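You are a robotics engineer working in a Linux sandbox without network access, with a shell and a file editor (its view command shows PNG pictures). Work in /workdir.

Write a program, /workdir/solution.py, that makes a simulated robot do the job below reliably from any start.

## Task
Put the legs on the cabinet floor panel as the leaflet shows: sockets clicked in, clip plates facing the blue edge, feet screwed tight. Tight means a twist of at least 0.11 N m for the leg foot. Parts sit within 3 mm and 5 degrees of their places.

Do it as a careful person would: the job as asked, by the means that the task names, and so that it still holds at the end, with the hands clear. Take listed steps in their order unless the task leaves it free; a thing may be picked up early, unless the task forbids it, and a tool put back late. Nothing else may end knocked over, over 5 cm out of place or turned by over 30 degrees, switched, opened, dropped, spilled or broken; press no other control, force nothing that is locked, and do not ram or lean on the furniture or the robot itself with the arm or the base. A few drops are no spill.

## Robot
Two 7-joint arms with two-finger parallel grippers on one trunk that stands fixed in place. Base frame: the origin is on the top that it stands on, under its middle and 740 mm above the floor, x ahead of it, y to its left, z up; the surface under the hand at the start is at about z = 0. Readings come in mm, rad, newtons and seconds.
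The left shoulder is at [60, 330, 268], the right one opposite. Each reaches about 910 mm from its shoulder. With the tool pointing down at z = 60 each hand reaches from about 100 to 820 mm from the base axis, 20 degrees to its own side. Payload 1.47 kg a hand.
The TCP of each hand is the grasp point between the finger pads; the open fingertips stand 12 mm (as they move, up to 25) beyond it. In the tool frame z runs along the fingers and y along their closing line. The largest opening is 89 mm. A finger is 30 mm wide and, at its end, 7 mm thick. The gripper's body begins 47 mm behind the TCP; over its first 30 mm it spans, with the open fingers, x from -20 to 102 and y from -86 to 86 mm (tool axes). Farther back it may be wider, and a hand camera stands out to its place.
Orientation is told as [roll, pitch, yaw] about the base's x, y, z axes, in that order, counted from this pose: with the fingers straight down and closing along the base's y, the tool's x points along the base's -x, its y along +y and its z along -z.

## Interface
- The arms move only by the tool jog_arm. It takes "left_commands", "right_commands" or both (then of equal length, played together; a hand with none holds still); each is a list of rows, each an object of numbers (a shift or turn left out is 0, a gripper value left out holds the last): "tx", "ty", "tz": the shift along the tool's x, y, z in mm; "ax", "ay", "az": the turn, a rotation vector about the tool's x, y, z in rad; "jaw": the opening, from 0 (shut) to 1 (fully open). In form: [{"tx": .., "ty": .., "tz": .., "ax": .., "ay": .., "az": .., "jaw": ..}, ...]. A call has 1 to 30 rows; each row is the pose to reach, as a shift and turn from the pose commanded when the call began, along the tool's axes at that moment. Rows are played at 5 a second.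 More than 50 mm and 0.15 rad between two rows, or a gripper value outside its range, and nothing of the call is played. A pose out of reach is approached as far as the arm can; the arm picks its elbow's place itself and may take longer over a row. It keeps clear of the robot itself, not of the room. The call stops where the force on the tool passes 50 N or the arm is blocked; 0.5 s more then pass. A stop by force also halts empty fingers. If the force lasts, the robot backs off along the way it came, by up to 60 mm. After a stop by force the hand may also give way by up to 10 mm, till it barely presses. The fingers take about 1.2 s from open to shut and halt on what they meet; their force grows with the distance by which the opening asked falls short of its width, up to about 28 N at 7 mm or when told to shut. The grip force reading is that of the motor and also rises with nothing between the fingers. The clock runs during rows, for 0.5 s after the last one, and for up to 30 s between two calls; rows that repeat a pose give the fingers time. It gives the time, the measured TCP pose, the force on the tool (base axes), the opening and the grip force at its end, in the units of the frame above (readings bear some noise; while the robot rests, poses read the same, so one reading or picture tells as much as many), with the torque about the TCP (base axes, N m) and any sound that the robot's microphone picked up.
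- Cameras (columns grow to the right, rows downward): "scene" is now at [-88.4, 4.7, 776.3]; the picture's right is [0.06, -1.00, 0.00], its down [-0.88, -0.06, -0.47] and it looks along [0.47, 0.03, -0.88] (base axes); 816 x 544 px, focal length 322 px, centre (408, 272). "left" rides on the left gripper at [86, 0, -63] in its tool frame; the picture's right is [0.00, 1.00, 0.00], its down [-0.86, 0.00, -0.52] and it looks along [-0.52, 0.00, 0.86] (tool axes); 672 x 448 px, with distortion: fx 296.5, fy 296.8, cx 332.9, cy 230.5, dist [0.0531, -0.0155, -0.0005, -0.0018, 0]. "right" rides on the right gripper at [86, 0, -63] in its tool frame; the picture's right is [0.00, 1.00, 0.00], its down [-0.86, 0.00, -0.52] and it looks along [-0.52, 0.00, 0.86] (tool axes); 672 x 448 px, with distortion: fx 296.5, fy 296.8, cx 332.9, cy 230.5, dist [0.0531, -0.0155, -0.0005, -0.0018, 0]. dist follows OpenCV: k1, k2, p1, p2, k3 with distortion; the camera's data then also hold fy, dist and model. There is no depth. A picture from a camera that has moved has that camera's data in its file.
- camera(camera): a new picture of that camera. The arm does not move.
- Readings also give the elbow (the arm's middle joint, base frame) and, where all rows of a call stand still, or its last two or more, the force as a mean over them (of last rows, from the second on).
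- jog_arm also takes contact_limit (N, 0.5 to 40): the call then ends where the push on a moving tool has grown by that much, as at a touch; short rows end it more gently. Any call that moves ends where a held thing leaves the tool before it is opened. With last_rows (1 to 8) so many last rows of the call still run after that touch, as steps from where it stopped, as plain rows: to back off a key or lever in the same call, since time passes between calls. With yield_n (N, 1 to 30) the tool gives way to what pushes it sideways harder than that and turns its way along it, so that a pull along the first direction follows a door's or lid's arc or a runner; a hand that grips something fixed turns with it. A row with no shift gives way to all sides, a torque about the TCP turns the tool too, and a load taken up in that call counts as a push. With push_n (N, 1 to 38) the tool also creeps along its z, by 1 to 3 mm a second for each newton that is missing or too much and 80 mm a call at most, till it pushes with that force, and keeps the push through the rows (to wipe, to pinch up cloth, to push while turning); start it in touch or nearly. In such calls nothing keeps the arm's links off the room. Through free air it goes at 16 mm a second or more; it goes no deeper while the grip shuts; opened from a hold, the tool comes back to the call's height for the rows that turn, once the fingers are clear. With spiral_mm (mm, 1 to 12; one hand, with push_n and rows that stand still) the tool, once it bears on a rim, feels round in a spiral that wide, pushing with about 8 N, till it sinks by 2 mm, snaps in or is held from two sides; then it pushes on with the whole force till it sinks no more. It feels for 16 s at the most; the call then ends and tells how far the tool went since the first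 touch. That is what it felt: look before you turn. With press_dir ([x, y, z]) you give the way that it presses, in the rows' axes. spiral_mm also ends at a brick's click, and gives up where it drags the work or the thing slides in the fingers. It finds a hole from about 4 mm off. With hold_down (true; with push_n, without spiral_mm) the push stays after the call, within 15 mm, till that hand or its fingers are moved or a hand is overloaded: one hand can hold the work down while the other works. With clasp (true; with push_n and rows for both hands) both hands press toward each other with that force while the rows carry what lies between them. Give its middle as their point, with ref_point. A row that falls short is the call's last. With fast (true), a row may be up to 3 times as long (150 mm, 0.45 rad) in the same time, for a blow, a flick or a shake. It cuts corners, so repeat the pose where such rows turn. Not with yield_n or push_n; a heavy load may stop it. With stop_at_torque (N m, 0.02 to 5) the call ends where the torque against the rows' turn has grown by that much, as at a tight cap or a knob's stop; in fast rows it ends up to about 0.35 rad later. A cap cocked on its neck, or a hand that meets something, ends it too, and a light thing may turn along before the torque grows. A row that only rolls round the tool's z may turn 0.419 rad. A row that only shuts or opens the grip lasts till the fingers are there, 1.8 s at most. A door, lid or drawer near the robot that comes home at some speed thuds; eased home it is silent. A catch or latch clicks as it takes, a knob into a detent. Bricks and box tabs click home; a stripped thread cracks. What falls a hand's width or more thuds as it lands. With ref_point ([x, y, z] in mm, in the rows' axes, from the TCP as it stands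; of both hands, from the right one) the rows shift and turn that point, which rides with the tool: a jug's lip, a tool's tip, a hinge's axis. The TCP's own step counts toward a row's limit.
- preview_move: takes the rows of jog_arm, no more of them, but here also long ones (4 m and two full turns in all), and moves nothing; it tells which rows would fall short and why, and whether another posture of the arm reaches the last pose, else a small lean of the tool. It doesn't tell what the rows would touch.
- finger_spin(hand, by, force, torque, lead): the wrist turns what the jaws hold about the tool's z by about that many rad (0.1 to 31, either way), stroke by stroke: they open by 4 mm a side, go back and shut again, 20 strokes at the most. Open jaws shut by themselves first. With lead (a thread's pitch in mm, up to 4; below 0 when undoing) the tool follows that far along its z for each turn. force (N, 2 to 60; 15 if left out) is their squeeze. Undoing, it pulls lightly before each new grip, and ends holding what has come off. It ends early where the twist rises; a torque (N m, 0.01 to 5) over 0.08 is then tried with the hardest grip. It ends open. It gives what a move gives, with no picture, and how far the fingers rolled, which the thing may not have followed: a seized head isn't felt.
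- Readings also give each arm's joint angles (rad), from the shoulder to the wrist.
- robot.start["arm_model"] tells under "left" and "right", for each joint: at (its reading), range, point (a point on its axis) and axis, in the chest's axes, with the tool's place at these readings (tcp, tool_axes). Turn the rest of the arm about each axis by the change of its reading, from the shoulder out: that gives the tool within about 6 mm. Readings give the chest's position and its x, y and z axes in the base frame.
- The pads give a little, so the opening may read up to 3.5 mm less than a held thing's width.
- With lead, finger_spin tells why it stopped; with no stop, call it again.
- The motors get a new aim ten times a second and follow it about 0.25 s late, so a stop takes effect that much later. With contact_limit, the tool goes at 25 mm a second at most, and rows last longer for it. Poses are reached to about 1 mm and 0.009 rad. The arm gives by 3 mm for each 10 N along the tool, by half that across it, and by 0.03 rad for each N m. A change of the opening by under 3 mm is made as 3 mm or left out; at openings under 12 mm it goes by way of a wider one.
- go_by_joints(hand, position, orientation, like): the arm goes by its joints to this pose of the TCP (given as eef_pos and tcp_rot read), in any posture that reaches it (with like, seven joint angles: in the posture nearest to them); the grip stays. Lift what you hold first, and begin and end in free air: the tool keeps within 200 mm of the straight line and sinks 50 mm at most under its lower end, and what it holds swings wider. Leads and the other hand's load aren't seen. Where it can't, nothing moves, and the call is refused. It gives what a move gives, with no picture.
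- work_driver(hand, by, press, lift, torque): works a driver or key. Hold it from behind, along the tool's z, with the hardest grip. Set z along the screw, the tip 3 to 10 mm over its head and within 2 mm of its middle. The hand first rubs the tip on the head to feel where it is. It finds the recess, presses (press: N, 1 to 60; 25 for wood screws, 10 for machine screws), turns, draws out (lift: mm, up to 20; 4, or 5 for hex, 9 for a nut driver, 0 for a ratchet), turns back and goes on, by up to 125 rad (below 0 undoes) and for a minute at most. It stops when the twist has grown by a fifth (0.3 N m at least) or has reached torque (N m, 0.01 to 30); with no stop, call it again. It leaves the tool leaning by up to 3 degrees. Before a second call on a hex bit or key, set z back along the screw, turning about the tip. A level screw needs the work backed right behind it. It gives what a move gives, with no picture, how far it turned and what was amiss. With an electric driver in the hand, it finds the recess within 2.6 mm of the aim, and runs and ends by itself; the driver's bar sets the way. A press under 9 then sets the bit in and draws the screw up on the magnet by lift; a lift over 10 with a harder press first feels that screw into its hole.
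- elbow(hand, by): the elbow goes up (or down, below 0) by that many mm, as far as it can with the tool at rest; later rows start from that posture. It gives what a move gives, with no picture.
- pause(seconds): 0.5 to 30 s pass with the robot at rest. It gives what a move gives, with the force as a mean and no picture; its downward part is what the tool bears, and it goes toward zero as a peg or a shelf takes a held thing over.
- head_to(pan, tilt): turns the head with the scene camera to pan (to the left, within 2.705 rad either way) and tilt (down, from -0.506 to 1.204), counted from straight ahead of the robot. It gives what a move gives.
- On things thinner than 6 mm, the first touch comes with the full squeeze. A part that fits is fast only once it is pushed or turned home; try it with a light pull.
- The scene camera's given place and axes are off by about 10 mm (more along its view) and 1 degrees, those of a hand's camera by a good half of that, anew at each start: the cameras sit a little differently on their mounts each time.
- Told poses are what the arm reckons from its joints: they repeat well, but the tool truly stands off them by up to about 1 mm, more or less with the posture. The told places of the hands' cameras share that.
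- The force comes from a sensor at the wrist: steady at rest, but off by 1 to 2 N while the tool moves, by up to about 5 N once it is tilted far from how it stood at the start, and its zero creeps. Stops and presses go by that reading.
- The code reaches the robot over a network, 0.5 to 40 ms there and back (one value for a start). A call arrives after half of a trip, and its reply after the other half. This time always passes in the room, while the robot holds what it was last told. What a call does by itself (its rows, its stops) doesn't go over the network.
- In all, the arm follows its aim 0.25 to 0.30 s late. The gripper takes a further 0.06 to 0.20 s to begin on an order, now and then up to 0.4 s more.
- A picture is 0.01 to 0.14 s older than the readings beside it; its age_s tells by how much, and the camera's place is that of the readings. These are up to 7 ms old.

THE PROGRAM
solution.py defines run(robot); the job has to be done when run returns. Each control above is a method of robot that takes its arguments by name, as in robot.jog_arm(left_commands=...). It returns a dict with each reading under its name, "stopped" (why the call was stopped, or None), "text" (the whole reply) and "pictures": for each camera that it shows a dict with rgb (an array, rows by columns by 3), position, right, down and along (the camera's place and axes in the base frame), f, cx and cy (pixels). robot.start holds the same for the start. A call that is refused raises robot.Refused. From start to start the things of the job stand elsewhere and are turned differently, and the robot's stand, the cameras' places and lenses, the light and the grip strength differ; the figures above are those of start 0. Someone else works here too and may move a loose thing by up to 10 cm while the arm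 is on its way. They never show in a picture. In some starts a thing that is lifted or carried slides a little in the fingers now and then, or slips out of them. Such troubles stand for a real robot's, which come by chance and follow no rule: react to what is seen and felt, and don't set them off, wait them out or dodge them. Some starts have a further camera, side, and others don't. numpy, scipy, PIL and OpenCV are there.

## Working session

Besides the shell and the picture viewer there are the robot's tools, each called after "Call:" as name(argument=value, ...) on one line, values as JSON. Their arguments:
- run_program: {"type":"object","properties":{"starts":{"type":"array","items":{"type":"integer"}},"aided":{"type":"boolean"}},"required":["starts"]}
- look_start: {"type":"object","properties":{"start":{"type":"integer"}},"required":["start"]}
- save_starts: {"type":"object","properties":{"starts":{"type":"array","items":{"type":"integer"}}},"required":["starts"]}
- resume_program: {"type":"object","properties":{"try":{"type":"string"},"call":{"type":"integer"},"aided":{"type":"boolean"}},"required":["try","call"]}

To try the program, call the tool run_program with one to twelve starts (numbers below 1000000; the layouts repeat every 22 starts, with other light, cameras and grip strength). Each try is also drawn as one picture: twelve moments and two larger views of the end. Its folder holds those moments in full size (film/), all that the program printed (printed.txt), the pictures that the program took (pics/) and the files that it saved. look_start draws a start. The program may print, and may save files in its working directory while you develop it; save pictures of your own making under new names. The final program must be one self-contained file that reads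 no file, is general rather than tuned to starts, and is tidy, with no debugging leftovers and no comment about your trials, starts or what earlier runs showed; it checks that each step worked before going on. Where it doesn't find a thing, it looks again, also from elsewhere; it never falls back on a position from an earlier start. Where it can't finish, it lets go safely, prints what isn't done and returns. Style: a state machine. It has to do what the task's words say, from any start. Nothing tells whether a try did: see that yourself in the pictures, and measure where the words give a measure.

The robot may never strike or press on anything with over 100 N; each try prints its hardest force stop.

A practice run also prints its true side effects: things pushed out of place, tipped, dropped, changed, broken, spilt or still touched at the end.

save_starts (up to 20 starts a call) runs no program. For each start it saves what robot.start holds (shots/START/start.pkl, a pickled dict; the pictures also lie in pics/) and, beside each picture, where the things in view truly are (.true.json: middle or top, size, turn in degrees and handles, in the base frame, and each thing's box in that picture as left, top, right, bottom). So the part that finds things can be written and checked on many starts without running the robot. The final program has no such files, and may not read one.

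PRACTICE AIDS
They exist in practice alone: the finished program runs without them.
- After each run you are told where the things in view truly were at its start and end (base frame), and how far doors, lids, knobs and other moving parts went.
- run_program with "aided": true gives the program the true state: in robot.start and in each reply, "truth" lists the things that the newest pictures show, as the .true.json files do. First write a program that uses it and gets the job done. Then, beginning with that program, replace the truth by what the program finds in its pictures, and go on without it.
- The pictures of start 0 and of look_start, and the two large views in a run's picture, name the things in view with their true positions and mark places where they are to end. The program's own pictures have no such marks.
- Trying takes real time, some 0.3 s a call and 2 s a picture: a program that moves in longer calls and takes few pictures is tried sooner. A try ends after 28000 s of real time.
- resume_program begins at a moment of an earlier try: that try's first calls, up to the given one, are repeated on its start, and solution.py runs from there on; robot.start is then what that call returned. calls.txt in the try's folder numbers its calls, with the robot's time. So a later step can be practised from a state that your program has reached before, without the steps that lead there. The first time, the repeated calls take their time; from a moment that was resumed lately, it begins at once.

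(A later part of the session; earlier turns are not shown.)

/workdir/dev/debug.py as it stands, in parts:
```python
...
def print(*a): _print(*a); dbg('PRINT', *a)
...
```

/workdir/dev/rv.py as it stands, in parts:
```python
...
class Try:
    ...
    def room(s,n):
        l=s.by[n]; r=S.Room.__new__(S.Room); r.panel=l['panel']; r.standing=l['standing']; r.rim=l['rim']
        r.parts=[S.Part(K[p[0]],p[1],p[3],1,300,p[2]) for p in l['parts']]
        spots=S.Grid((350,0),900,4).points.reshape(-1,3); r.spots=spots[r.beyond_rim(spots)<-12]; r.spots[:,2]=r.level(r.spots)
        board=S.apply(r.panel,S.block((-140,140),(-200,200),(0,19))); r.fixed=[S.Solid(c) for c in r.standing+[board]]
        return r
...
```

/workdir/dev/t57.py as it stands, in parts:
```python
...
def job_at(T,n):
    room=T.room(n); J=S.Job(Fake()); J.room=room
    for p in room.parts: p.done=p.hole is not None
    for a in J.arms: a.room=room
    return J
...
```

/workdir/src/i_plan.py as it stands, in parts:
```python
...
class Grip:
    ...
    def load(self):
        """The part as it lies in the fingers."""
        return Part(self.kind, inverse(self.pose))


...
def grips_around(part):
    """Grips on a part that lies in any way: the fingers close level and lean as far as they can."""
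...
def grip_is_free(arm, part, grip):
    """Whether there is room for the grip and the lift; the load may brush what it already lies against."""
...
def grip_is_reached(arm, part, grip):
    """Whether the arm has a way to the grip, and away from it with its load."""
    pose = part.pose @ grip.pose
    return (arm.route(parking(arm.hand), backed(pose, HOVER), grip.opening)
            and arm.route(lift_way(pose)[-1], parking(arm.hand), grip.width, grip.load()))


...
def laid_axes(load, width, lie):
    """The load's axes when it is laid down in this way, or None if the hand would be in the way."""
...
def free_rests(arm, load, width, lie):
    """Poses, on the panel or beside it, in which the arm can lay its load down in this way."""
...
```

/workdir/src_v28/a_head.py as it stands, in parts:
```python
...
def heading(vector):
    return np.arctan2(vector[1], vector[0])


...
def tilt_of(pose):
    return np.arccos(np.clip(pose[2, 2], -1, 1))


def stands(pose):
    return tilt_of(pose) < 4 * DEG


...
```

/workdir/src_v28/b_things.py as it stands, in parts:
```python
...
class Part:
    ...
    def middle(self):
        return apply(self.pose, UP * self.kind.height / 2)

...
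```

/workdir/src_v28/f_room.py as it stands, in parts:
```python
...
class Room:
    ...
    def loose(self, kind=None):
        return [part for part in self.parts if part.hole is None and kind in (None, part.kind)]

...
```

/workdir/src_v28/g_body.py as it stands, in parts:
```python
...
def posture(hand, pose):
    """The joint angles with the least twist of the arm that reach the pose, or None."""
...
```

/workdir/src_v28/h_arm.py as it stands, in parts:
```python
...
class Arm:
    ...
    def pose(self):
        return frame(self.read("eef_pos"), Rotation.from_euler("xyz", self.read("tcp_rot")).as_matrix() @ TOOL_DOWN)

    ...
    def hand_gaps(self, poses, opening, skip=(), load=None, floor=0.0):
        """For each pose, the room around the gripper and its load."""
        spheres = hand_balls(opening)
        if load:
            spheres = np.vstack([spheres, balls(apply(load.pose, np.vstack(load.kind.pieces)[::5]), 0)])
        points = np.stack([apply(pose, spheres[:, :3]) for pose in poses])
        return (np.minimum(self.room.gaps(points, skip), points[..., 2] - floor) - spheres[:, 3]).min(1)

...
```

```bash
cd /workdir; sed -n '475,622p' runs/028_start9/debug.txt | cut -c1-175 | awk 'NR<=52 || NR>=118'
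```

```text
== pick cpu93 left leg [351.5, -202.9, 0.0] hole 2 lean 0 room 17 op 52
   364 t598 l jog1  [225.5 158.1 191.9] [0.0 -0.1 128.8] F[0.0 -0.2 0.4] T[0.05 -0.01 -0.01] op52.5  
   365 t600 l go_  [351.7 -202.9 174.5] [0.0 0.0 118.6] F[0.0 -0.2 0.8] T[0.04 -0.01 0.00] op52.5  
   366 look
   367 t603 l jog2 cont8 [351.8 -199.8 137.7] [0.0 0.0 118.6] F[0.2 -0.2 0.7] T[0.04 0.02 0.00] op52.5  
   368 look
   369 t603 l jog1  [351.7 -199.7 137.5] [0.0 0.0 118.6] F[0.0 -0.1 0.7] T[0.03 -0.01 0.00] op52.5  
   370 t607 l jog16 cont6 [352.0 -199.3 75.0] [0.0 0.0 118.6] F[0.1 0.0 0.0] T[0.01 0.02 0.00] op52.5  
   371 t608 l jog1  [352.0 -199.3 75.3] [0.0 0.0 118.6] F[0.1 0.1 0.3] T[0.00 0.01 0.00] op38.5  
   372 t610 l jog6  [352.1 -199.7 176.0] [0.0 0.0 118.6] F[0.1 0.1 -0.6] T[-0.02 0.01 -0.01] op38.5  
   373 look
  load leg s0.27 in tool [-4.05, -2.93, 74.01] ax[7.0, 0.9] yaw-115.8 moved [-0.5, 5.1, 1.3] [7.5, -0.1, 65.8]
== aim cpu93
   374 t612 l jog4  [372.1 -112.1 215.2] [0.0 0.0 118.6] F[0.0 -0.2 -0.8] T[0.02 0.01 -0.01] op38.5  
   375 t614 l go_  [397.0 75.7 232.3] [1.0 6.9 92.7] F[0.2 0.1 -0.7] T[-0.01 0.02 -0.02] op38.5  
   376 t618 l jog4 cont8 [394.0 164.5 192.8] [1.0 7.0 92.2] F[0.1 -0.1 -0.4] T[0.03 0.01 -0.02] op38.5  
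   377 look
  load leg s0.75 in tool [-3.94, -2.73, 74.02] ax[6.9, 0.9] yaw-152.5 moved [-0.2, -0.0, 0.0] [-0.1, 0.1, 36.6]
  panel [0.57, 0.19, 0.08] -0.0
  fitted socket 2 s1.00 off [0.1, 0.2, 0.9] [-0.1, 0.0, 0.3]
== insert cpu94
   378 t622 l jog6 cont8 [398.5 165.7 121.5] [1.0 6.8 56.4] F[0.1 -0.2 -0.4] T[0.04 -0.01 -0.01] op38.5  
   379 t623 l jog2  [397.4 164.7 121.2] [1.0 6.8 56.4] F[0.1 -0.2 -0.2] T[0.04 0.00 0.00] op38.5  
   380 t625 l jog24 cont8 [397.9 164.8 116.4] [1.1 6.8 56.4] F[-0.6 0.3 0.5] T[-0.01 0.03 -0.01] op38.5 stopped in row 9 (left hand): the force on the tool changed by as much 
   381 t626 l jog3  [398.1 164.7 116.4] [1.1 6.9 56.5] F[-3.1 1.6 7.3] T[0.04 0.16 0.00] op38.5  
   382 t628 l jog2  [397.6 164.8 120.6] [1.0 6.8 56.4] F[-0.1 0.1 -0.5] T[-0.03 0.00 -0.01] op38.5  
   383 t628 l jog2  [396.4 165.0 121.2] [1.0 6.8 56.4] F[0.0 0.2 -0.2] T[-0.04 0.00 0.00] op38.5  
   384 t629 l jog2  [397.8 166.1 121.1] [1.0 6.8 56.4] F[0.1 0.0 -0.3] T[-0.01 0.02 -0.01] op38.5  
   385 t630 l jog2  [396.7 166.0 121.0] [1.0 6.8 56.4] F[0.0 -0.1 -0.4] T[0.00 0.01 -0.02] op38.5  
   386 t633 l jog23 cont8 [396.9 164.8 116.6] [0.8 7.0 56.5] F[-0.1 0.2 0.8] T[-0.09 0.01 0.02] op38.5 stopped in row 10 (left hand): the force on the tool changed by as much 
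   387 t634 l jog3  [397.3 165.1 116.6] [0.8 7.2 56.5] F[-2.2 0.0 6.9] T[-0.12 0.15 0.04] op38.5  
   388 t635 l jog2  [396.7 166.2 120.4] [0.8 7.0 56.4] F[0.2 0.4 0.1] T[-0.06 0.02 0.01] op38.5  
   389 t636 l jog1  [396.6 166.0 121.4] [0.8 7.0 58.7] F[-0.2 0.0 0.1] T[0.00 -0.04 0.01] op38.5  
   390 t637 l jog2  [396.8 167.2 121.5] [0.8 7.0 58.7] F[-0.1 -0.1 -0.2] T[0.03 -0.02 0.00] op38.5  
   391 t639 l jog24 cont8 [397.3 166.8 117.4] [0.9 7.0 58.7] F[0.5 0.2 0.9] T[-0.05 0.02 0.01] op38.1 stopped in row 9 (left hand): the force on the tool changed by as much as
   392 t640 l jog3  [397.6 166.7 117.3] [1.1 7.0 58.7] F[-1.4 1.2 7.5] T[0.03 0.23 0.01] op38.1  
   393 t641 l jog2  [396.7 166.9 120.4] [0.8 7.0 58.7] F[0.1 0.3 0.0] T[-0.05 0.02 0.01] op38.1  
   394 t642 l jog2  [397.9 167.1 120.9] [0.8 7.0 58.7] F[0.2 0.4 0.1] T[-0.06 0.03 0.01] op38.1  
   395 t644 l jog23 cont8 [398.1 167.0 117.3] [1.1 7.0 58.7] F[-0.3 0.2 1.2] T[0.01 0.04 0.00] op38.1 stopped in row 8 (left hand): the force on the tool changed by as much as
   396 t645 l jog3  [398.3 166.7 117.3] [1.1 6.9 58.7] F[-1.2 0.8 7.4] T[0.11 0.23 -0.01] op38.1  
   397 t646 l jog2  [397.8 167.0 120.7] [0.8 6.8 58.7] F[0.0 -0.0 0.4] T[-0.01 0.00 -0.01] op38.1  
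PRINT Setback: the leg did not go in
== recover cpu94
   398 t648 l jog6  [397.3 166.5 210.8] [0.9 6.8 58.7] F[0.1 -0.2 -0.1] T[0.02 0.02 0.00] op38.1  
== aim cpu94
   399 t649 l jog1 cont8 [397.9 165.1 191.6] [1.0 6.8 56.0] F[0.1 -0.2 0.2] T[0.02 0.03 0.00] op38.1  
   400 look
  load leg s0.73 in tool [-3.91, -1.71, 73.98] ax[6.7, 0.9] yaw147.8 moved [-0.5, 0.9, 0.1] [0.0, 0.2, 59.4]
  panel [0.15, 0.08, 0.0] 0.01
  fitted socket 2 s1.00 off [0.2, 0.1, 1.0] [-0.1, 0.1, -0.4]
== insert cpu94
   401 t653 l jog5 cont8 [395.0 165.4 122.3] [0.9 6.6 85.9] F[0.2 -0.1 0.1] T[0.02 0.04 0.00] op38.1  
  loose [('f', 242.0, 485.0, 1.0), ('l', 199.0, 393.0, 1.0), ('f', 67.0, 198.0, 1.0), ('f', 12.0, -175.0, 1.0), ('c', 27.0, 99.0, 1.0), ('c', 237.0, -233.0, 0.7), ('f', 372.0,
== pick cpu96 left leg [310.6, 20.4, 19.0] hole 2 lean 0 room 17 op 52
   454 t728 l jog1  [297.7 29.9 193.4] [1.1 6.5 146.7] F[0.1 -0.2 0.4] T[0.04 0.01 0.01] op52.8  
   455 t730 l go_  [310.2 20.1 193.8] [-0.1 -0.3 124.8] F[0.2 -0.2 0.3] T[0.02 0.02 0.01] op52.8  
   456 look
   457 t732 l jog2 cont8 [312.1 18.9 156.3] [0.2 0.2 125.0] F[0.2 -0.3 0.3] T[0.04 0.03 0.01] op52.8  
   458 look
   459 t733 l jog1  [312.2 18.7 156.7] [0.2 0.2 125.0] F[0.3 -0.2 0.6] T[0.02 0.03 0.01] op52.8  
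   460 t736 l jog16 cont6 [311.9 18.6 93.6] [-0.1 -0.2 125.0] F[-0.1 0.0 -0.2] T[0.01 0.00 0.01] op52.8  
   461 t738 l jog1  [311.9 18.6 93.7] [-0.1 -0.1 125.0] F[-0.3 -0.1 0.3] T[0.02 -0.05 0.01] op38.1  
   462 t739 l jog6  [311.5 19.4 194.2] [-0.1 -0.2 125.0] F[-0.2 0.0 -0.8] T[-0.01 -0.03 -0.01] op38.1  
   463 look
  load leg s0.72 in tool [0.06, -1.05, 74.72] ax[-0.1, -0.1] yaw112.1 moved [-1.0, -0.3, -0.0] [0.0, 0.0, -2.2]
== aim cpu96
   464 t740 l jog1  [311.3 18.6 219.0] [-0.1 -0.2 125.0] F[-0.3 -0.1 -1.0] T[0.01 -0.04 0.00] op38.1  
   465 t743 l go_  [394.8 160.9 218.6] [-0.1 -0.1 50.7] F[-0.1 -0.1 -0.8] T[0.00 -0.01 0.00] op38.1  
   466 t745 l jog2 cont8 [395.1 160.7 192.0] [0.0 -0.1 50.2] F[-0.3 0.0 -0.6] T[0.00 -0.05 0.01] op38.1  
   467 look
  load leg s0.71 in tool [-0.42, -0.66, 74.74] ax[-0.1, -0.1] yaw21.5 moved [0.5, -0.3, -0.0] [-0.0, 0.0, 90.6]
  panel [0.13, 0.28, 0.01] 0.0
  fitted socket 2 s1.00 off [0.3, 0.2, 0.5] [-0.1, 0.2, 0.2]
== insert cpu97
   468 t748 l jog3 cont8 [394.3 161.0 122.5] [-0.1 -0.1 50.2] F[-0.1 -0.1 -0.6] T[0.00 -0.01 -0.01] op38.1  
   469 t749 l jog2  [394.5 159.6 122.8] [0.0 -0.1 50.2] F[-0.1 0.1 -0.7] T[-0.02 -0.02 0.00] op38.1  
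   470 t750 l jog2  [394.5 160.9 122.6] [-0.1 -0.1 50.2] F[-0.3 0.0 -0.5] T[0.00 -0.04 0.00] op38.1  
   471 t751 l jog2  [394.6 159.8 123.4] [-0.1 -0.1 50.2] F[-0.3 -0.1 -0.6] T[0.01 -0.03 0.00] op38.1  
   472 t757 l jog25 cont8 [395.2 159.5 100.9] [-0.1 -0.1 50.2] F[-1.4 0.7 5.1] T[0.00 0.01 0.00] op38.1  
== let_go cpu97
   473 t758 l jog2  [395.3 159.5 100.9] [-0.1 -0.1 50.2] F[-0.8 0.3 3.0] T[0.01 0.00 0.01] op38.1  
   474 t759 l jog1  [394.8 159.9 99.2] [-0.1 -0.1 50.2] F[0.2 0.1 0.5] T[-0.01 0.01 0.00] op47.6  
   475 t760 l jog4  [394.1 160.1 189.8] [-0.2 -0.1 50.2] F[0.0 0.0 0.2] T[0.00 -0.01 0.00] op47.6  
```

```bash
cd /workdir; grep -n "^==\|PRINT" runs/028_start11/debug.txt | cut -c1-110 | grep -v "== choose\|== let_go\|== check\|== click" | head -70
```

```text
1:== survey cpu0
26:== calibrate_closely cpu8
50:== pick cpu23 right socket [239.5, -168.8, 0.0] hole 1 lean 0 room 17 op 60
66:== aim cpu24
69:PRINT injected drop socket [228.7, -83.4, 186.2]
73:PRINT Setback: the socket slipped out of the fingers
74:== recover cpu24
77:== search cpu24
103:== inspect cpu30
116:== pick cpu39 right socket [304.7, -190.3, 37.0] hole None lean 20 room 17 op 71
130:== put_down cpu40
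143:== inspect cpu44
158:== pick cpu53 left socket [234.2, 171.1, 51.4] hole None lean 0 room 17 op 71
172:== put_down cpu54
185:== inspect cpu57
197:== pick cpu67 left socket [264.4, 152.8, 50.5] hole None lean 0 room 17 op 71
209:== put_down cpu67
220:== inspect cpu70
232:== pick cpu79 left socket [272.4, 156.6, 51.3] hole None lean 0 room 17 op 71
244:== put_down cpu80
255:== inspect cpu83
267:== pick cpu92 left socket [260.3, 152.5, 51.7] hole None lean 0 room 17 op 71
281:== put_down cpu93
292:== inspect cpu96
304:== pick cpu105 left socket [266.3, 154.1, 51.5] hole None lean 30 room 17 op 71
318:== put_down cpu105
321:PRINT Setback: go_by_joints was refused: it found no way there; nothing moved
322:== recover cpu107
324:== put_down cpu107
337:== inspect cpu108
352:== pick cpu117 left socket [266.6, 177.4, 19.0] hole 0 lean 30 room 17 op 60
364:== aim cpu117
371:== insert cpu118
389:PRINT Setback: the socket did not go in
390:== recover cpu118
392:== aim cpu118
397:== insert cpu118
416:PRINT Setback: the socket did not go in
417:== recover cpu118
419:== aim cpu118
424:== insert cpu118
445:PRINT Setback: the socket did not go in
446:== recover cpu118
448:== aim cpu118
449:== put_down cpu118
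462:== pick cpu120 left socket [259.8, 169.8, 19.0] hole 0 lean 30 room 17 op 60
467:PRINT Traceback (most recent call last):
```

```bash
cd /workdir; sed -n '116,232p' runs/028_start11/debug.txt | cut -c1-165 | grep -v " look$" | sed -e "s/loose \[.*(\('s'[^)]*t[0-9]*'\)).*/loose \1/" 
```

```text
== pick cpu39 right socket [304.7, -190.3, 37.0] hole None lean 20 room 17 op 71
   100 t154 r jog1  [313.6 -227.6 152.4] [0.0 -15.1 102.4] F[-0.4 -0.1 -0.1] T[0.00 -0.06 -0.02] op70.3  
   101 t155 r jog1  [313.4 -227.8 177.8] [-0.1 -15.1 102.3] F[-0.4 -0.3 0.0] T[0.04 -0.06 -0.03] op70.3  
   102 t158 r go_  [301.5 -153.1 152.2] [1.4 -20.1 -88.1] F[0.2 0.2 -0.2] T[-0.03 0.03 -0.01] op70.3  
   103 t160 r jog2 cont8 [300.6 -153.6 126.4] [1.3 -20.1 -88.2] F[0.4 0.3 -0.3] T[-0.04 0.05 -0.01] op70.3  
   105 t163 r jog3 cont8 [304.1 -174.7 66.8] [1.7 -20.1 -89.9] F[0.6 0.8 -0.3] T[-0.11 0.07 -0.02] op70.3  
   107 t164 r jog1  [304.9 -174.9 67.2] [1.6 -19.6 -92.3] F[0.3 0.5 -0.1] T[-0.06 0.04 -0.01] op70.3  
   108 t166 r jog10 cont6 [305.1 -187.5 33.0] [1.6 -19.6 -92.2] F[-0.0 0.0 0.2] T[0.01 0.00 0.00] op70.3  
   109 t168 r jog1  [305.2 -187.9 33.5] [1.6 -19.6 -92.3] F[-0.1 0.2 0.1] T[-0.03 -0.02 0.00] op57.1  
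   110 t170 r jog5  [304.4 -161.7 128.7] [1.6 -19.6 -92.3] F[-0.0 0.0 -1.0] T[-0.02 0.00 -0.01] op57.1  
  load socket s0.35 in tool [-3.87, 0.02, -2.55] ax[17.9, -0.1] yaw-90.2 moved [-0.0, -0.4, -0.1] [0.0, 0.0, 0.0]
== put_down cpu40
   112 t175 r jog3  [304.1 -161.9 183.7] [1.6 -19.6 -92.3] F[0.1 -0.5 -0.4] T[0.07 0.03 -0.02] op57.1  
   113 t178 r go_  [293.9 169.7 176.1] [-0.6 54.8 -0.6] F[-3.0 -0.3 1.2] T[0.04 -0.50 0.03] op57.1  
   114 t181 r jog3 cont8 [293.1 169.9 120.7] [0.2 54.9 0.0] F[-2.9 -0.7 1.4] T[0.08 -0.52 -0.03] op57.1  
  load socket s0.57 in tool [-4.93, -0.84, -0.4] ax[18.5, -0.1] yaw-90.2 moved [0.9, -1.7, 1.7] [-0.6, -0.0, -0.0]
   116 t185 r jog5 cont8 [233.1 170.7 79.4] [-0.3 54.3 -0.4] F[-2.2 -0.3 1.2] T[0.04 -0.44 0.02] op57.1  
   117 t186 r jog5 cont4 [233.0 171.2 61.2] [-0.4 54.3 -0.5] F[-0.5 -0.1 -0.2] T[0.01 -0.02 -0.01] op57.1  
   118 t189 r jog14 cont2.5 [233.1 171.2 53.7] [-0.4 54.3 -0.5] F[-0.2 -0.7 0.9] T[0.03 0.01 -0.04] op57.1 stopped in row 10 (right hand): the force on the tool chan
   119 t190 r jog1  [233.1 171.2 53.7] [-0.4 54.3 -0.5] F[-0.3 -0.5 0.3] T[0.04 0.01 -0.05] op68.9  
   120 t192 r jog5  [314.8 170.6 112.5] [-0.3 54.1 -0.6] F[-0.2 0.1 0.5] T[0.00 -0.02 0.01] op68.9  
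== choose cpu44
  loose [('s', 292.0, 568.0, 1.0), ('l', 182.0, 551.0, 1.0), ('f', 72.0, 432.0, 1.0), ('s', 539.0, 463.0, 0.9), ('l', 383.0, 615.0, 1.0), ('c', 159.0, 394.0, 0.8), (
== inspect cpu44
   121 t194 r jog1  [314.4 170.7 112.1] [-0.4 54.1 -0.6] F[-0.4 0.3 0.4] T[-0.02 -0.03 0.03] op88.8  
   122 t195 r jog5  [314.4 170.9 222.0] [-0.5 54.1 -0.7] F[-0.8 -0.2 0.3] T[0.03 -0.03 0.00] op88.8  
   123 t199 r go_  [293.4 -465.6 350.0] [0.1 0.1 150.0] F[2.7 0.0 -1.4] T[0.00 0.50 0.00] op88.8  
   124 t199 l jog1  [294.1 464.9 349.6] [0.2 0.1 -150.0] F[0.4 0.0 -0.3] T[0.00 0.07 0.01] op88.8  
   125 t202 l go_  [234.4 136.7 180.5] [-0.1 -15.2 114.6] F[0.0 0.7 0.3] T[-0.13 -0.01 -0.01] op88.8  
   127 t203 l jog1  [234.8 136.9 180.8] [0.0 -15.1 114.8] F[-0.1 0.9 0.5] T[-0.16 -0.03 -0.01] op88.8  
   128 t205 l go_  [253.2 184.9 180.9] [0.2 -15.1 -155.4] F[0.3 0.5 0.8] T[-0.05 0.02 0.02] op88.8  
   130 t206 l jog1  [253.2 184.7 180.9] [0.2 -15.1 -155.6] F[0.3 0.5 0.8] T[-0.05 0.01 0.03] op88.8  
   131 t210 l go_  [187.0 154.9 180.7] [-0.1 -14.9 24.3] F[-0.6 0.3 -0.2] T[-0.02 -0.08 -0.03] op88.8  
== choose cpu52
  loose [('s', 292.0, 568.0, 1.0), ('l', 182.0, 551.0, 1.0), ('f', 72.0, 432.0, 1.0), ('s', 539.0, 463.0, 0.9), ('l', 383.0, 615.0, 1.0), ('c', 159.0, 394.0, 0.8), (
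== pick cpu53 left socket [234.2, 171.1, 51.4] hole None lean 0 room 17 op 71
   133 t218 l jog1  [187.0 154.8 180.8] [-0.1 -14.9 24.4] F[-0.6 0.5 -0.3] T[-0.04 -0.07 -0.03] op70.8  
   134 t222 l go_  [222.5 179.8 156.8] [4.8 0.1 179.9] F[0.8 0.0 -0.4] T[0.00 0.13 0.00] op70.8  
   136 t225 l jog3 cont8 [221.0 176.1 103.7] [4.8 0.0 179.3] F[0.5 -0.4 0.4] T[0.08 0.08 0.01] op70.8  
   138 t226 l jog1  [220.8 176.3 103.3] [4.8 0.1 179.8] F[0.2 -0.2 0.0] T[0.03 0.06 0.03] op70.8  
   139 t226 l jog2  [222.1 175.5 103.1] [4.8 0.0 179.8] F[0.6 0.1 0.2] T[-0.01 0.10 0.02] op70.8  
   140 t227 l jog2  [221.9 176.3 103.1] [4.8 0.1 179.8] F[0.5 0.0 0.1] T[-0.01 0.08 0.00] op70.8  
   141 t230 l jog12 cont6 [221.3 173.4 57.2] [4.8 0.0 179.8] F[-0.7 0.3 0.2] T[-0.02 -0.10 0.03] op70.8  
   142 t232 l jog1  [221.3 173.4 57.3] [4.8 0.0 179.8] F[-0.8 0.2 0.4] T[-0.02 -0.09 0.03] op56.9  
   143 t234 l jog5  [221.2 179.9 156.6] [4.8 0.0 179.8] F[-0.7 0.0 -0.5] T[0.04 -0.09 0.02] op56.9  
  load socket s0.99 in tool [13.03, -0.24, 5.64] ax[-54.8, -0.1] yaw0.3 moved [-0.2, -0.2, -0.6] [0.0, 0.0, -0.0]
== put_down cpu54
   145 t238 l jog1  [221.2 180.0 181.6] [4.8 0.0 179.8] F[-0.6 0.0 -0.6] T[0.01 -0.07 0.02] op56.9  
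   146 t240 l go_  [260.8 165.9 181.7] [0.0 -0.1 105.0] F[-0.3 0.1 -0.7] T[0.00 -0.04 0.01] op56.9  
   147 t242 l jog2 cont8 [260.0 166.5 156.4] [0.0 -0.1 105.1] F[-0.5 0.2 -0.5] T[-0.02 -0.07 0.00] op56.9  
  load socket s0.91 in tool [12.97, 0.1, 5.82] ax[-54.8, -0.1] yaw0.3 moved [0.2, 0.3, 0.1] [-0.0, -0.1, 0.0]
   149 t246 l jog4 cont8 [261.0 165.8 82.0] [-0.1 0.0 105.1] F[-0.4 0.2 -0.4] T[-0.01 -0.05 0.01] op56.9  
   150 t247 l jog5 cont4 [261.0 166.1 63.8] [-0.1 0.0 105.1] F[-0.1 0.2 -0.1] T[-0.05 -0.01 0.01] op56.9  
   151 t250 l jog14 cont2.5 [261.2 166.0 57.1] [-0.1 0.0 105.1] F[0.3 0.4 -0.1] T[-0.06 0.01 0.00] op56.9 stopped in row 9 (left hand): the force on the tool changed
   152 t251 l jog1  [261.2 166.0 57.0] [-0.1 0.0 105.1] F[0.1 0.4 -0.1] T[-0.06 0.01 0.01] op68.4  
   153 t252 l jog4  [260.7 166.2 157.9] [-0.2 0.1 105.0] F[0.3 -0.4 0.7] T[0.04 0.04 -0.01] op68.4  
== choose cpu57
  loose [('s', 292.0, 568.0, 1.0), ('l', 182.0, 551.0, 1.0), ('f', 72.0, 432.0, 1.0), ('s', 539.0, 463.0, 0.9), ('l', 383.0, 615.0, 1.0), ('c', 159.0, 394.0, 0.8), (
== inspect cpu57
   154 t254 l jog1  [260.8 166.3 157.5] [-0.1 0.0 105.1] F[0.1 -0.1 0.5] T[0.00 0.02 -0.01] op88.3  
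   155 t255 l go_  [282.1 140.5 181.5] [0.0 -14.9 126.7] F[-0.1 0.7 0.7] T[-0.14 -0.04 0.00] op88.3  
   157 t256 l jog1  [281.5 140.8 181.1] [0.0 -15.0 126.8] F[-0.1 0.7 0.4] T[-0.13 -0.04 -0.01] op88.3  
   158 t258 l go_  [289.0 191.3 180.5] [-0.2 -15.1 -142.8] F[0.3 -0.3 0.9] T[0.05 0.02 0.01] op88.3  
   160 t259 l jog1  [289.0 191.2 180.4] [-0.3 -15.1 -143.0] F[0.3 -0.3 0.9] T[0.05 0.01 0.01] op88.3  
   161 t263 l go_  [230.8 148.1 180.9] [0.0 -14.7 36.8] F[-0.5 -0.3 -0.3] T[0.06 -0.07 -0.02] op88.3  
== choose cpu65
  loose [('s', 292.0, 568.0, 1.0), ('l', 182.0, 551.0, 1.0), ('f', 72.0, 432.0, 1.0), ('s', 539.0, 463.0, 0.9), ('l', 383.0, 615.0, 1.0), ('c', 159.0, 394.0, 0.8), (
== pick cpu67 left socket [264.4, 152.8, 50.5] hole None lean 0 room 17 op 71
   163 t272 l jog1  [231.0 148.1 181.1] [-0.1 -14.7 37.0] F[-0.4 -0.2 -0.3] T[0.04 -0.07 -0.02] op70.3  
   164 t274 l go_  [254.1 163.2 155.5] [-3.9 0.2 106.3] F[0.0 -0.3 0.0] T[0.03 -0.01 0.01] op70.3  
   166 t277 l jog3 cont8 [256.5 163.6 104.0] [-3.9 -0.4 105.7] F[-0.2 -0.3 0.4] T[0.02 -0.03 0.00] op70.3  
   168 t278 l jog1  [257.5 163.9 102.9] [-3.9 0.1 105.7] F[-0.3 -0.2 0.1] T[0.03 -0.06 0.00] op70.3  
   169 t281 l jog12 cont6 [261.4 165.0 56.4] [-3.9 0.1 105.6] F[-0.2 -0.1 0.5] T[0.01 -0.01 0.00] op70.3  
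   170 t283 l jog1  [261.4 165.3 56.4] [-3.9 0.1 105.7] F[-0.2 -0.1 0.7] T[0.00 -0.01 0.00] op57.1  
   171 t284 l jog5  [255.5 164.1 156.0] [-4.0 0.2 105.6] F[0.4 -0.1 -0.6] T[0.01 0.07 0.00] op57.1  
  load socket s0.90 in tool [12.52, 0.5, 5.48] ax[-55.2, -0.2] yaw-0.1 moved [-0.3, 0.5, -0.1] [0.0, -0.0, 0.0]
== put_down cpu67
   173 t288 l jog1  [261.1 167.4 156.8] [-0.1 1.6 105.5] F[0.6 -0.1 0.3] T[0.02 0.09 0.00] op57.1  
  load socket s0.93 in tool [12.61, 0.09, 5.23] ax[-55.2, -0.2] yaw-0.1 moved [-0.2, -0.4, -0.1] [0.0, -0.0, 0.0]
   175 t292 l jog4 cont8 [260.4 167.2 80.4] [-0.1 1.0 105.0] F[0.2 0.3 0.0] T[-0.05 0.05 0.00] op57.1  
   176 t293 l jog5 cont4 [260.5 166.3 62.2] [-0.1 1.0 105.0] F[0.2 0.4 0.0] T[-0.04 0.02 0.00] op57.1  
   177 t296 l jog14 cont2.5 [260.8 166.3 56.9] [-0.1 1.0 105.0] F[0.1 0.0 0.7] T[0.01 0.02 0.00] op57.1 stopped in row 8 (left hand): the force on the tool changed b
   178 t296 l jog1  [260.8 166.3 56.8] [-0.1 1.0 105.0] F[0.2 0.0 0.5] T[0.01 0.02 0.00] op68.9  
   179 t298 l jog5  [259.9 168.6 157.2] [0.3 1.2 105.0] F[0.4 -0.3 0.3] T[0.05 0.06 0.00] op68.9  
== choose cpu70
  loose [('s', 292.0, 568.0, 1.0), ('l', 182.0, 551.0, 1.0), ('f', 72.0, 432.0, 1.0), ('s', 539.0, 463.0, 0.9), ('l', 383.0, 615.0, 1.0), ('c', 159.0, 394.0, 0.8), (
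== inspect cpu70
   180 t299 l jog1  [260.1 168.5 157.2] [0.3 1.2 105.0] F[0.3 -0.2 0.4] T[0.03 0.04 0.00] op88.8  
   181 t301 l go_  [287.7 146.3 180.5] [0.0 -15.1 139.5] F[-0.4 0.6 0.4] T[-0.12 -0.08 0.00] op88.8  
   183 t302 l jog1  [287.6 146.4 180.5] [0.0 -15.0 139.4] F[-0.3 0.6 0.4] T[-0.11 -0.07 0.00] op88.8  
   184 t304 l go_  [283.7 197.2 180.7] [0.4 -14.9 -130.8] F[0.2 -0.7 0.4] T[0.11 -0.01 0.00] op88.8  
   186 t305 l jog1  [283.8 196.9 180.8] [0.4 -14.9 -131.0] F[0.1 -0.6 0.6] T[0.10 -0.02 0.01] op88.8  
   187 t309 l go_  [236.2 142.8 180.8] [-0.1 -15.1 49.1] F[0.2 -0.1 -0.6] T[0.04 0.01 -0.01] op88.8  
== choose cpu78
  loose [('s', 292.0, 568.0, 1.0), ('l', 182.0, 551.0, 1.0), ('f', 72.0, 432.0, 1.0), ('s', 539.0, 463.0, 0.9), ('l', 383.0, 615.0, 1.0), ('c', 159.0, 394.0, 0.8), (
== pick cpu79 left socket [272.4, 156.6, 51.3] hole None lean 0 room 17 op 71
```

```bash
cd /workdir/dev; cat > t60.py <<'E'
from t57 import *
T=Try(sys.argv[1])
L=[l for l in T.log if l['state']=='pick']
for n in map(int,sys.argv[2:]):
    J=job_at(T,n)
    for p in J.room.loose():
        if S.stands(p.pose): continue
        print(n,p.kind.name,p.middle().round(),'tilt',round(S.tilt_of(p.pose)/S.DEG),'heading',round(S.heading(p.pose[:3,2])/S.DEG))
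        G=S.grips_around(p)
        for lie in p.kind.lies:
            ways=[g for g in G if S.laid_axes(g.load(),g.width,lie) is not None]
            print('  lie',round(S.tilt_of(lie)/S.DEG),len(ways),sorted(Counter((round(g.lean/S.DEG),g.width) for g in ways).items()))
            for arm in J.arms:
                c=Counter()
                for g in ways:
                    g=S.replace(g,opening=g.width+7); pose=p.pose@g.pose
                    if arm.hand_gaps([pose],g.opening,[p])[0]<=1.5: c['hand']+=1
                    elif S.posture(arm.hand,pose) is None: c['ik']+=1
                    elif not S.grip_is_free(arm,p,g): c['free']+=1
                    elif not list(S.islice(S.free_rests(arm,g.load(),g.width,lie),1)): c['rest']+=1
                    elif not S.grip_is_reached(arm,p,g): c['route']+=1
                    else: c['ok']+=1
                print('     ',arm.hand,dict(c))
            if c['ok'] or lie[2,2]<0.9: break
E
python3 t60.py 028_start11 135 165; sed -n '304,364p' ../runs/028_start11/debug.txt | cut -c1-150 | grep -v " look$\|loose"
```

```text
135 socket [217. 171.  46.] tilt 107 heading -179
  lie 0 4 [((50, 46), 2), ((50, 57), 2)]
      left {'ik': 2, 'hand': 2}
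      right {'ik': 2, 'hand': 2}
  lie 18 28 [((-60, 46), 2), ((-60, 57), 6), ((-50, 46), 2), ((-50, 57), 2), ((30, 46), 2), ((30, 57), 2), ((40, 46), 2), ((40, 57), 2), ((50, 46), 2), ((50, 57), 6)]
      left {'ik': 24, 'hand': 4}
      right {'ik': 18, 'free': 6, 'hand': 4}
  lie 107 152 [((-60, 46), 2), ((-60, 57), 12), ((-50, 46), 2), ((-50, 57), 12), ((-40, 46), 2), ((-40, 57), 12), ((-30, 46), 2), ((-30, 57), 12), ((-20, 46), 2), ((-20, 57), 12), ((-10, 46), 2), ((-10, 57), 12), ((0, 57), 12), ((10, 46), 2), ((10, 57), 12), ((20, 46), 2), ((20, 57), 12), ((30, 46), 2), ((30, 57), 12), ((40, 46), 2), ((40, 57), 12)]
      left {'ik': 73, 'ok': 63, 'free': 14, 'hand': 2}
      right {'ik': 22, 'free': 58, 'ok': 70, 'hand': 2}
165 socket [260. 169.  46.] tilt 106 heading 105
  lie 0 8 [((-60, 46), 2), ((40, 46), 2), ((50, 46), 2), ((50, 57), 2)]
      left {'hand': 5, 'ik': 3}
      right {'hand': 5, 'ik': 1, 'free': 2}
  lie 18 34 [((-60, 46), 2), ((-60, 57), 6), ((-50, 46), 2), ((-50, 57), 6), ((-40, 46), 2), ((30, 46), 2), ((30, 57), 2), ((40, 46), 2), ((40, 57), 2), ((50, 46), 2), ((50, 57), 6)]
      left {'ik': 25, 'hand': 9}
      right {'ik': 12, 'free': 13, 'hand': 9}
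  lie 107 150 [((-60, 46), 2), ((-60, 57), 12), ((-50, 46), 2), ((-50, 57), 12), ((-40, 46), 2), ((-40, 57), 12), ((-30, 46), 2), ((-30, 57), 12), ((-20, 46), 2), ((-20, 57), 12), ((-10, 46), 2), ((-10, 57), 12), ((0, 57), 12), ((10, 46), 2), ((10, 57), 12), ((20, 46), 2), ((20, 57), 12), ((30, 46), 2), ((30, 57), 12), ((40, 57), 12)]
      left {'ik': 58, 'ok': 81, 'free': 10, 'hand': 1}
      right {'ik': 42, 'free': 43, 'ok': 64, 'hand': 1}
== pick cpu105 left socket [266.3, 154.1, 51.5] hole None lean 30 room 17 op 71
   243 t414 l jog1  [269.8 204.3 180.7] [0.0 -14.8 -106.2] F[0.4 -0.6 0.5] T[0.13 0.04 0.02] op70.8  
   244 t415 l go_  [264.7 231.8 167.4] [-11.4 -29.5 -71.4] F[0.4 -1.1 1.0] T[0.27 0.06 0.03] op70.8  
   245 t417 l jog1 cont8 [264.8 231.8 142.6] [-11.5 -29.5 -71.3] F[0.4 -1.7 0.9] T[0.33 0.06 0.03] op70.8  
   247 t420 l jog3 cont8 [264.4 201.3 92.9] [-11.0 -29.4 -71.7] F[0.4 -1.3 0.7] T[0.27 0.06 0.03] op70.8  
   249 t421 l jog1  [262.8 201.1 92.6] [-11.6 -29.4 -71.9] F[0.7 -1.4 0.9] T[0.30 0.09 0.01] op70.8  
   250 t422 l jog2  [263.9 201.3 92.6] [-11.5 -29.4 -71.9] F[0.6 -1.2 0.8] T[0.27 0.09 0.01] op70.8  
   251 t424 l jog11 cont6 [262.6 179.0 57.7] [-11.6 -29.3 -71.8] F[-0.2 0.2 0.1] T[-0.03 -0.03 0.02] op70.8  
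   252 t426 l jog1  [262.6 179.2 57.7] [-11.6 -29.8 -71.9] F[-0.1 -0.1 -0.2] T[0.00 -0.03 0.01] op57.6  
   253 t428 l jog5  [265.2 218.7 146.5] [-11.7 -29.7 -71.9] F[0.2 -0.1 -0.3] T[0.03 0.01 -0.02] op57.6  
  load socket s0.76 in tool [-19.08, 0.13, 18.0] ax[55.8, -0.1] yaw38.6 moved [-0.4, -0.2, 0.2] [-0.0, 0.0, 0.0]
== put_down cpu105
   255 t430 l jog1  [265.2 218.7 170.7] [-11.6 -29.7 -72.0] F[-0.1 -0.5 -0.6] T[0.06 -0.03 0.01] op57.6  
   256 t430 l go_  [265.2 218.7 170.7] [-11.6 -29.7 -72.0] F[-0.1 -0.5 -0.6] T[0.06 -0.03 0.01] op57.6  
PRINT Setback: go_by_joints was refused: it found no way there; nothing moved
== recover cpu107
   257 t432 l jog5  [265.4 218.6 240.9] [-11.6 -29.8 -71.9] F[0.2 -0.3 -0.7] T[0.02 0.02 -0.02] op57.6  
== put_down cpu107
   258 t433 l jog1  [265.2 218.4 265.2] [-11.6 -29.7 -71.9] F[-0.4 0.0 -0.8] T[-0.03 -0.05 0.03] op57.6  
   259 t440 l go_  [346.1 139.1 153.9] [-0.7 59.1 44.6] F[0.4 -0.5 0.7] T[0.08 -0.18 -0.17] op57.6  
   260 t444 l jog4 cont8 [311.8 223.6 113.8] [0.2 58.8 45.4] F[0.3 -0.2 1.0] T[0.08 -0.21 -0.15] op57.6  
  load socket s1.00 in tool [-19.04, -0.02, 17.6] ax[55.8, -0.1] yaw38.6 moved [-0.4, 0.1, 0.1] [-0.0, 0.0, 0.0]
   262 t448 l jog4 cont8 [267.3 177.8 74.8] [-0.7 59.0 44.6] F[0.5 -0.6 1.2] T[0.13 -0.22 -0.20] op57.6  
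   263 t450 l jog5 cont4 [267.1 177.7 56.9] [-0.7 59.1 44.7] F[-0.1 0.3 -0.3] T[-0.05 0.02 0.03] op57.6  
   264 t452 l jog14 cont2.5 [267.8 178.0 49.4] [-0.7 59.1 44.7] F[-0.3 0.5 0.7] T[-0.05 -0.01 0.08] op57.6 stopped in row 9 (left hand): the force on 
   265 t453 l jog1  [267.8 177.9 49.4] [-0.6 59.1 44.7] F[-0.4 0.5 0.2] T[-0.05 -0.01 0.09] op69.1  
   266 t454 l jog5  [328.0 239.0 100.5] [-0.7 59.0 44.7] F[0.0 0.0 0.4] T[-0.01 0.00 0.00] op69.1  
== choose cpu108
== inspect cpu108
   267 t456 l jog1  [327.9 238.6 100.4] [-0.7 59.1 44.6] F[-0.2 0.2 0.3] T[-0.02 0.00 0.03] op88.8  
   268 t458 l jog1  [328.2 238.1 126.3] [-0.7 59.0 44.6] F[-0.1 0.3 0.0] T[-0.07 0.05 0.03] op88.8  
   269 t459 l jog4  [354.1 151.5 165.9] [-0.5 59.0 44.7] F[0.1 0.3 0.2] T[-0.05 0.03 0.03] op88.8  
   270 t463 l go_  [283.7 142.8 230.8] [0.2 -15.0 131.1] F[-1.2 2.0 -1.6] T[-0.45 0.10 0.17] op88.8  
   271 t466 l jog3 cont8 [283.7 142.3 175.9] [-0.2 -15.0 131.2] F[-0.9 2.3 -1.8] T[-0.49 0.13 0.17] op88.8  
   273 t467 l jog1  [283.8 142.3 176.1] [-0.2 -14.9 131.2] F[-0.9 2.3 -1.8] T[-0.48 0.14 0.17] op88.8  
   274 t469 l go_  [287.3 194.0 176.5] [-0.1 -14.8 -138.9] F[-0.8 1.7 -1.3] T[-0.35 0.13 0.19] op88.8  
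   276 t470 l jog1  [287.3 193.8 176.5] [-0.2 -14.8 -139.1] F[-0.9 1.8 -1.2] T[-0.36 0.12 0.19] op88.8  
   277 t474 l go_  [232.1 146.2 176.6] [-0.1 -14.7 41.0] F[-1.0 1.5 -2.2] T[-0.34 0.14 0.16] op88.8  
== choose cpu116
== pick cpu117 left socket [266.6, 177.4, 19.0] hole 0 lean 30 room 17 op 60
   279 t481 l jog1  [232.3 146.3 176.5] [-0.1 -14.7 41.2] F[-1.0 1.4 -2.2] T[-0.33 0.15 0.17] op60.0  
   280 t484 l go_  [323.4 152.9 150.7] [0.2 -30.0 156.2] F[-1.1 2.8 -1.0] T[-0.57 0.04 0.22] op60.0  
   282 t488 l jog3 cont8 [289.4 166.8 87.6] [-0.2 -30.3 155.6] F[-0.8 2.4 -0.8] T[-0.53 0.07 0.20] op60.0  
   284 t488 l jog1  [289.3 167.0 88.6] [-0.1 -29.6 156.1] F[-1.4 2.6 -0.9] T[-0.55 0.00 0.19] op60.0  
   285 t490 l jog8 cont6 [276.1 173.3 63.7] [-0.1 -29.6 156.1] F[0.4 -0.0 -0.3] T[0.01 0.08 0.03] op60.0  
   286 t492 l jog1  [276.3 173.1 64.0] [-0.1 -29.6 156.1] F[0.6 -0.2 0.1] T[0.00 0.11 0.03] op45.6  
   287 t494 l jog6  [310.2 158.0 154.2] [-0.1 -29.7 156.1] F[0.3 -0.0 -0.5] T[0.00 0.04 0.02] op45.6  
  load socket s0.66 in tool [12.42, -0.41, 44.49] ax[-28.3, -0.1] yaw-81.1 moved [0.4, 0.4, 0.2] [-0.0, -0.0, -0.0]
== aim cpu117
```

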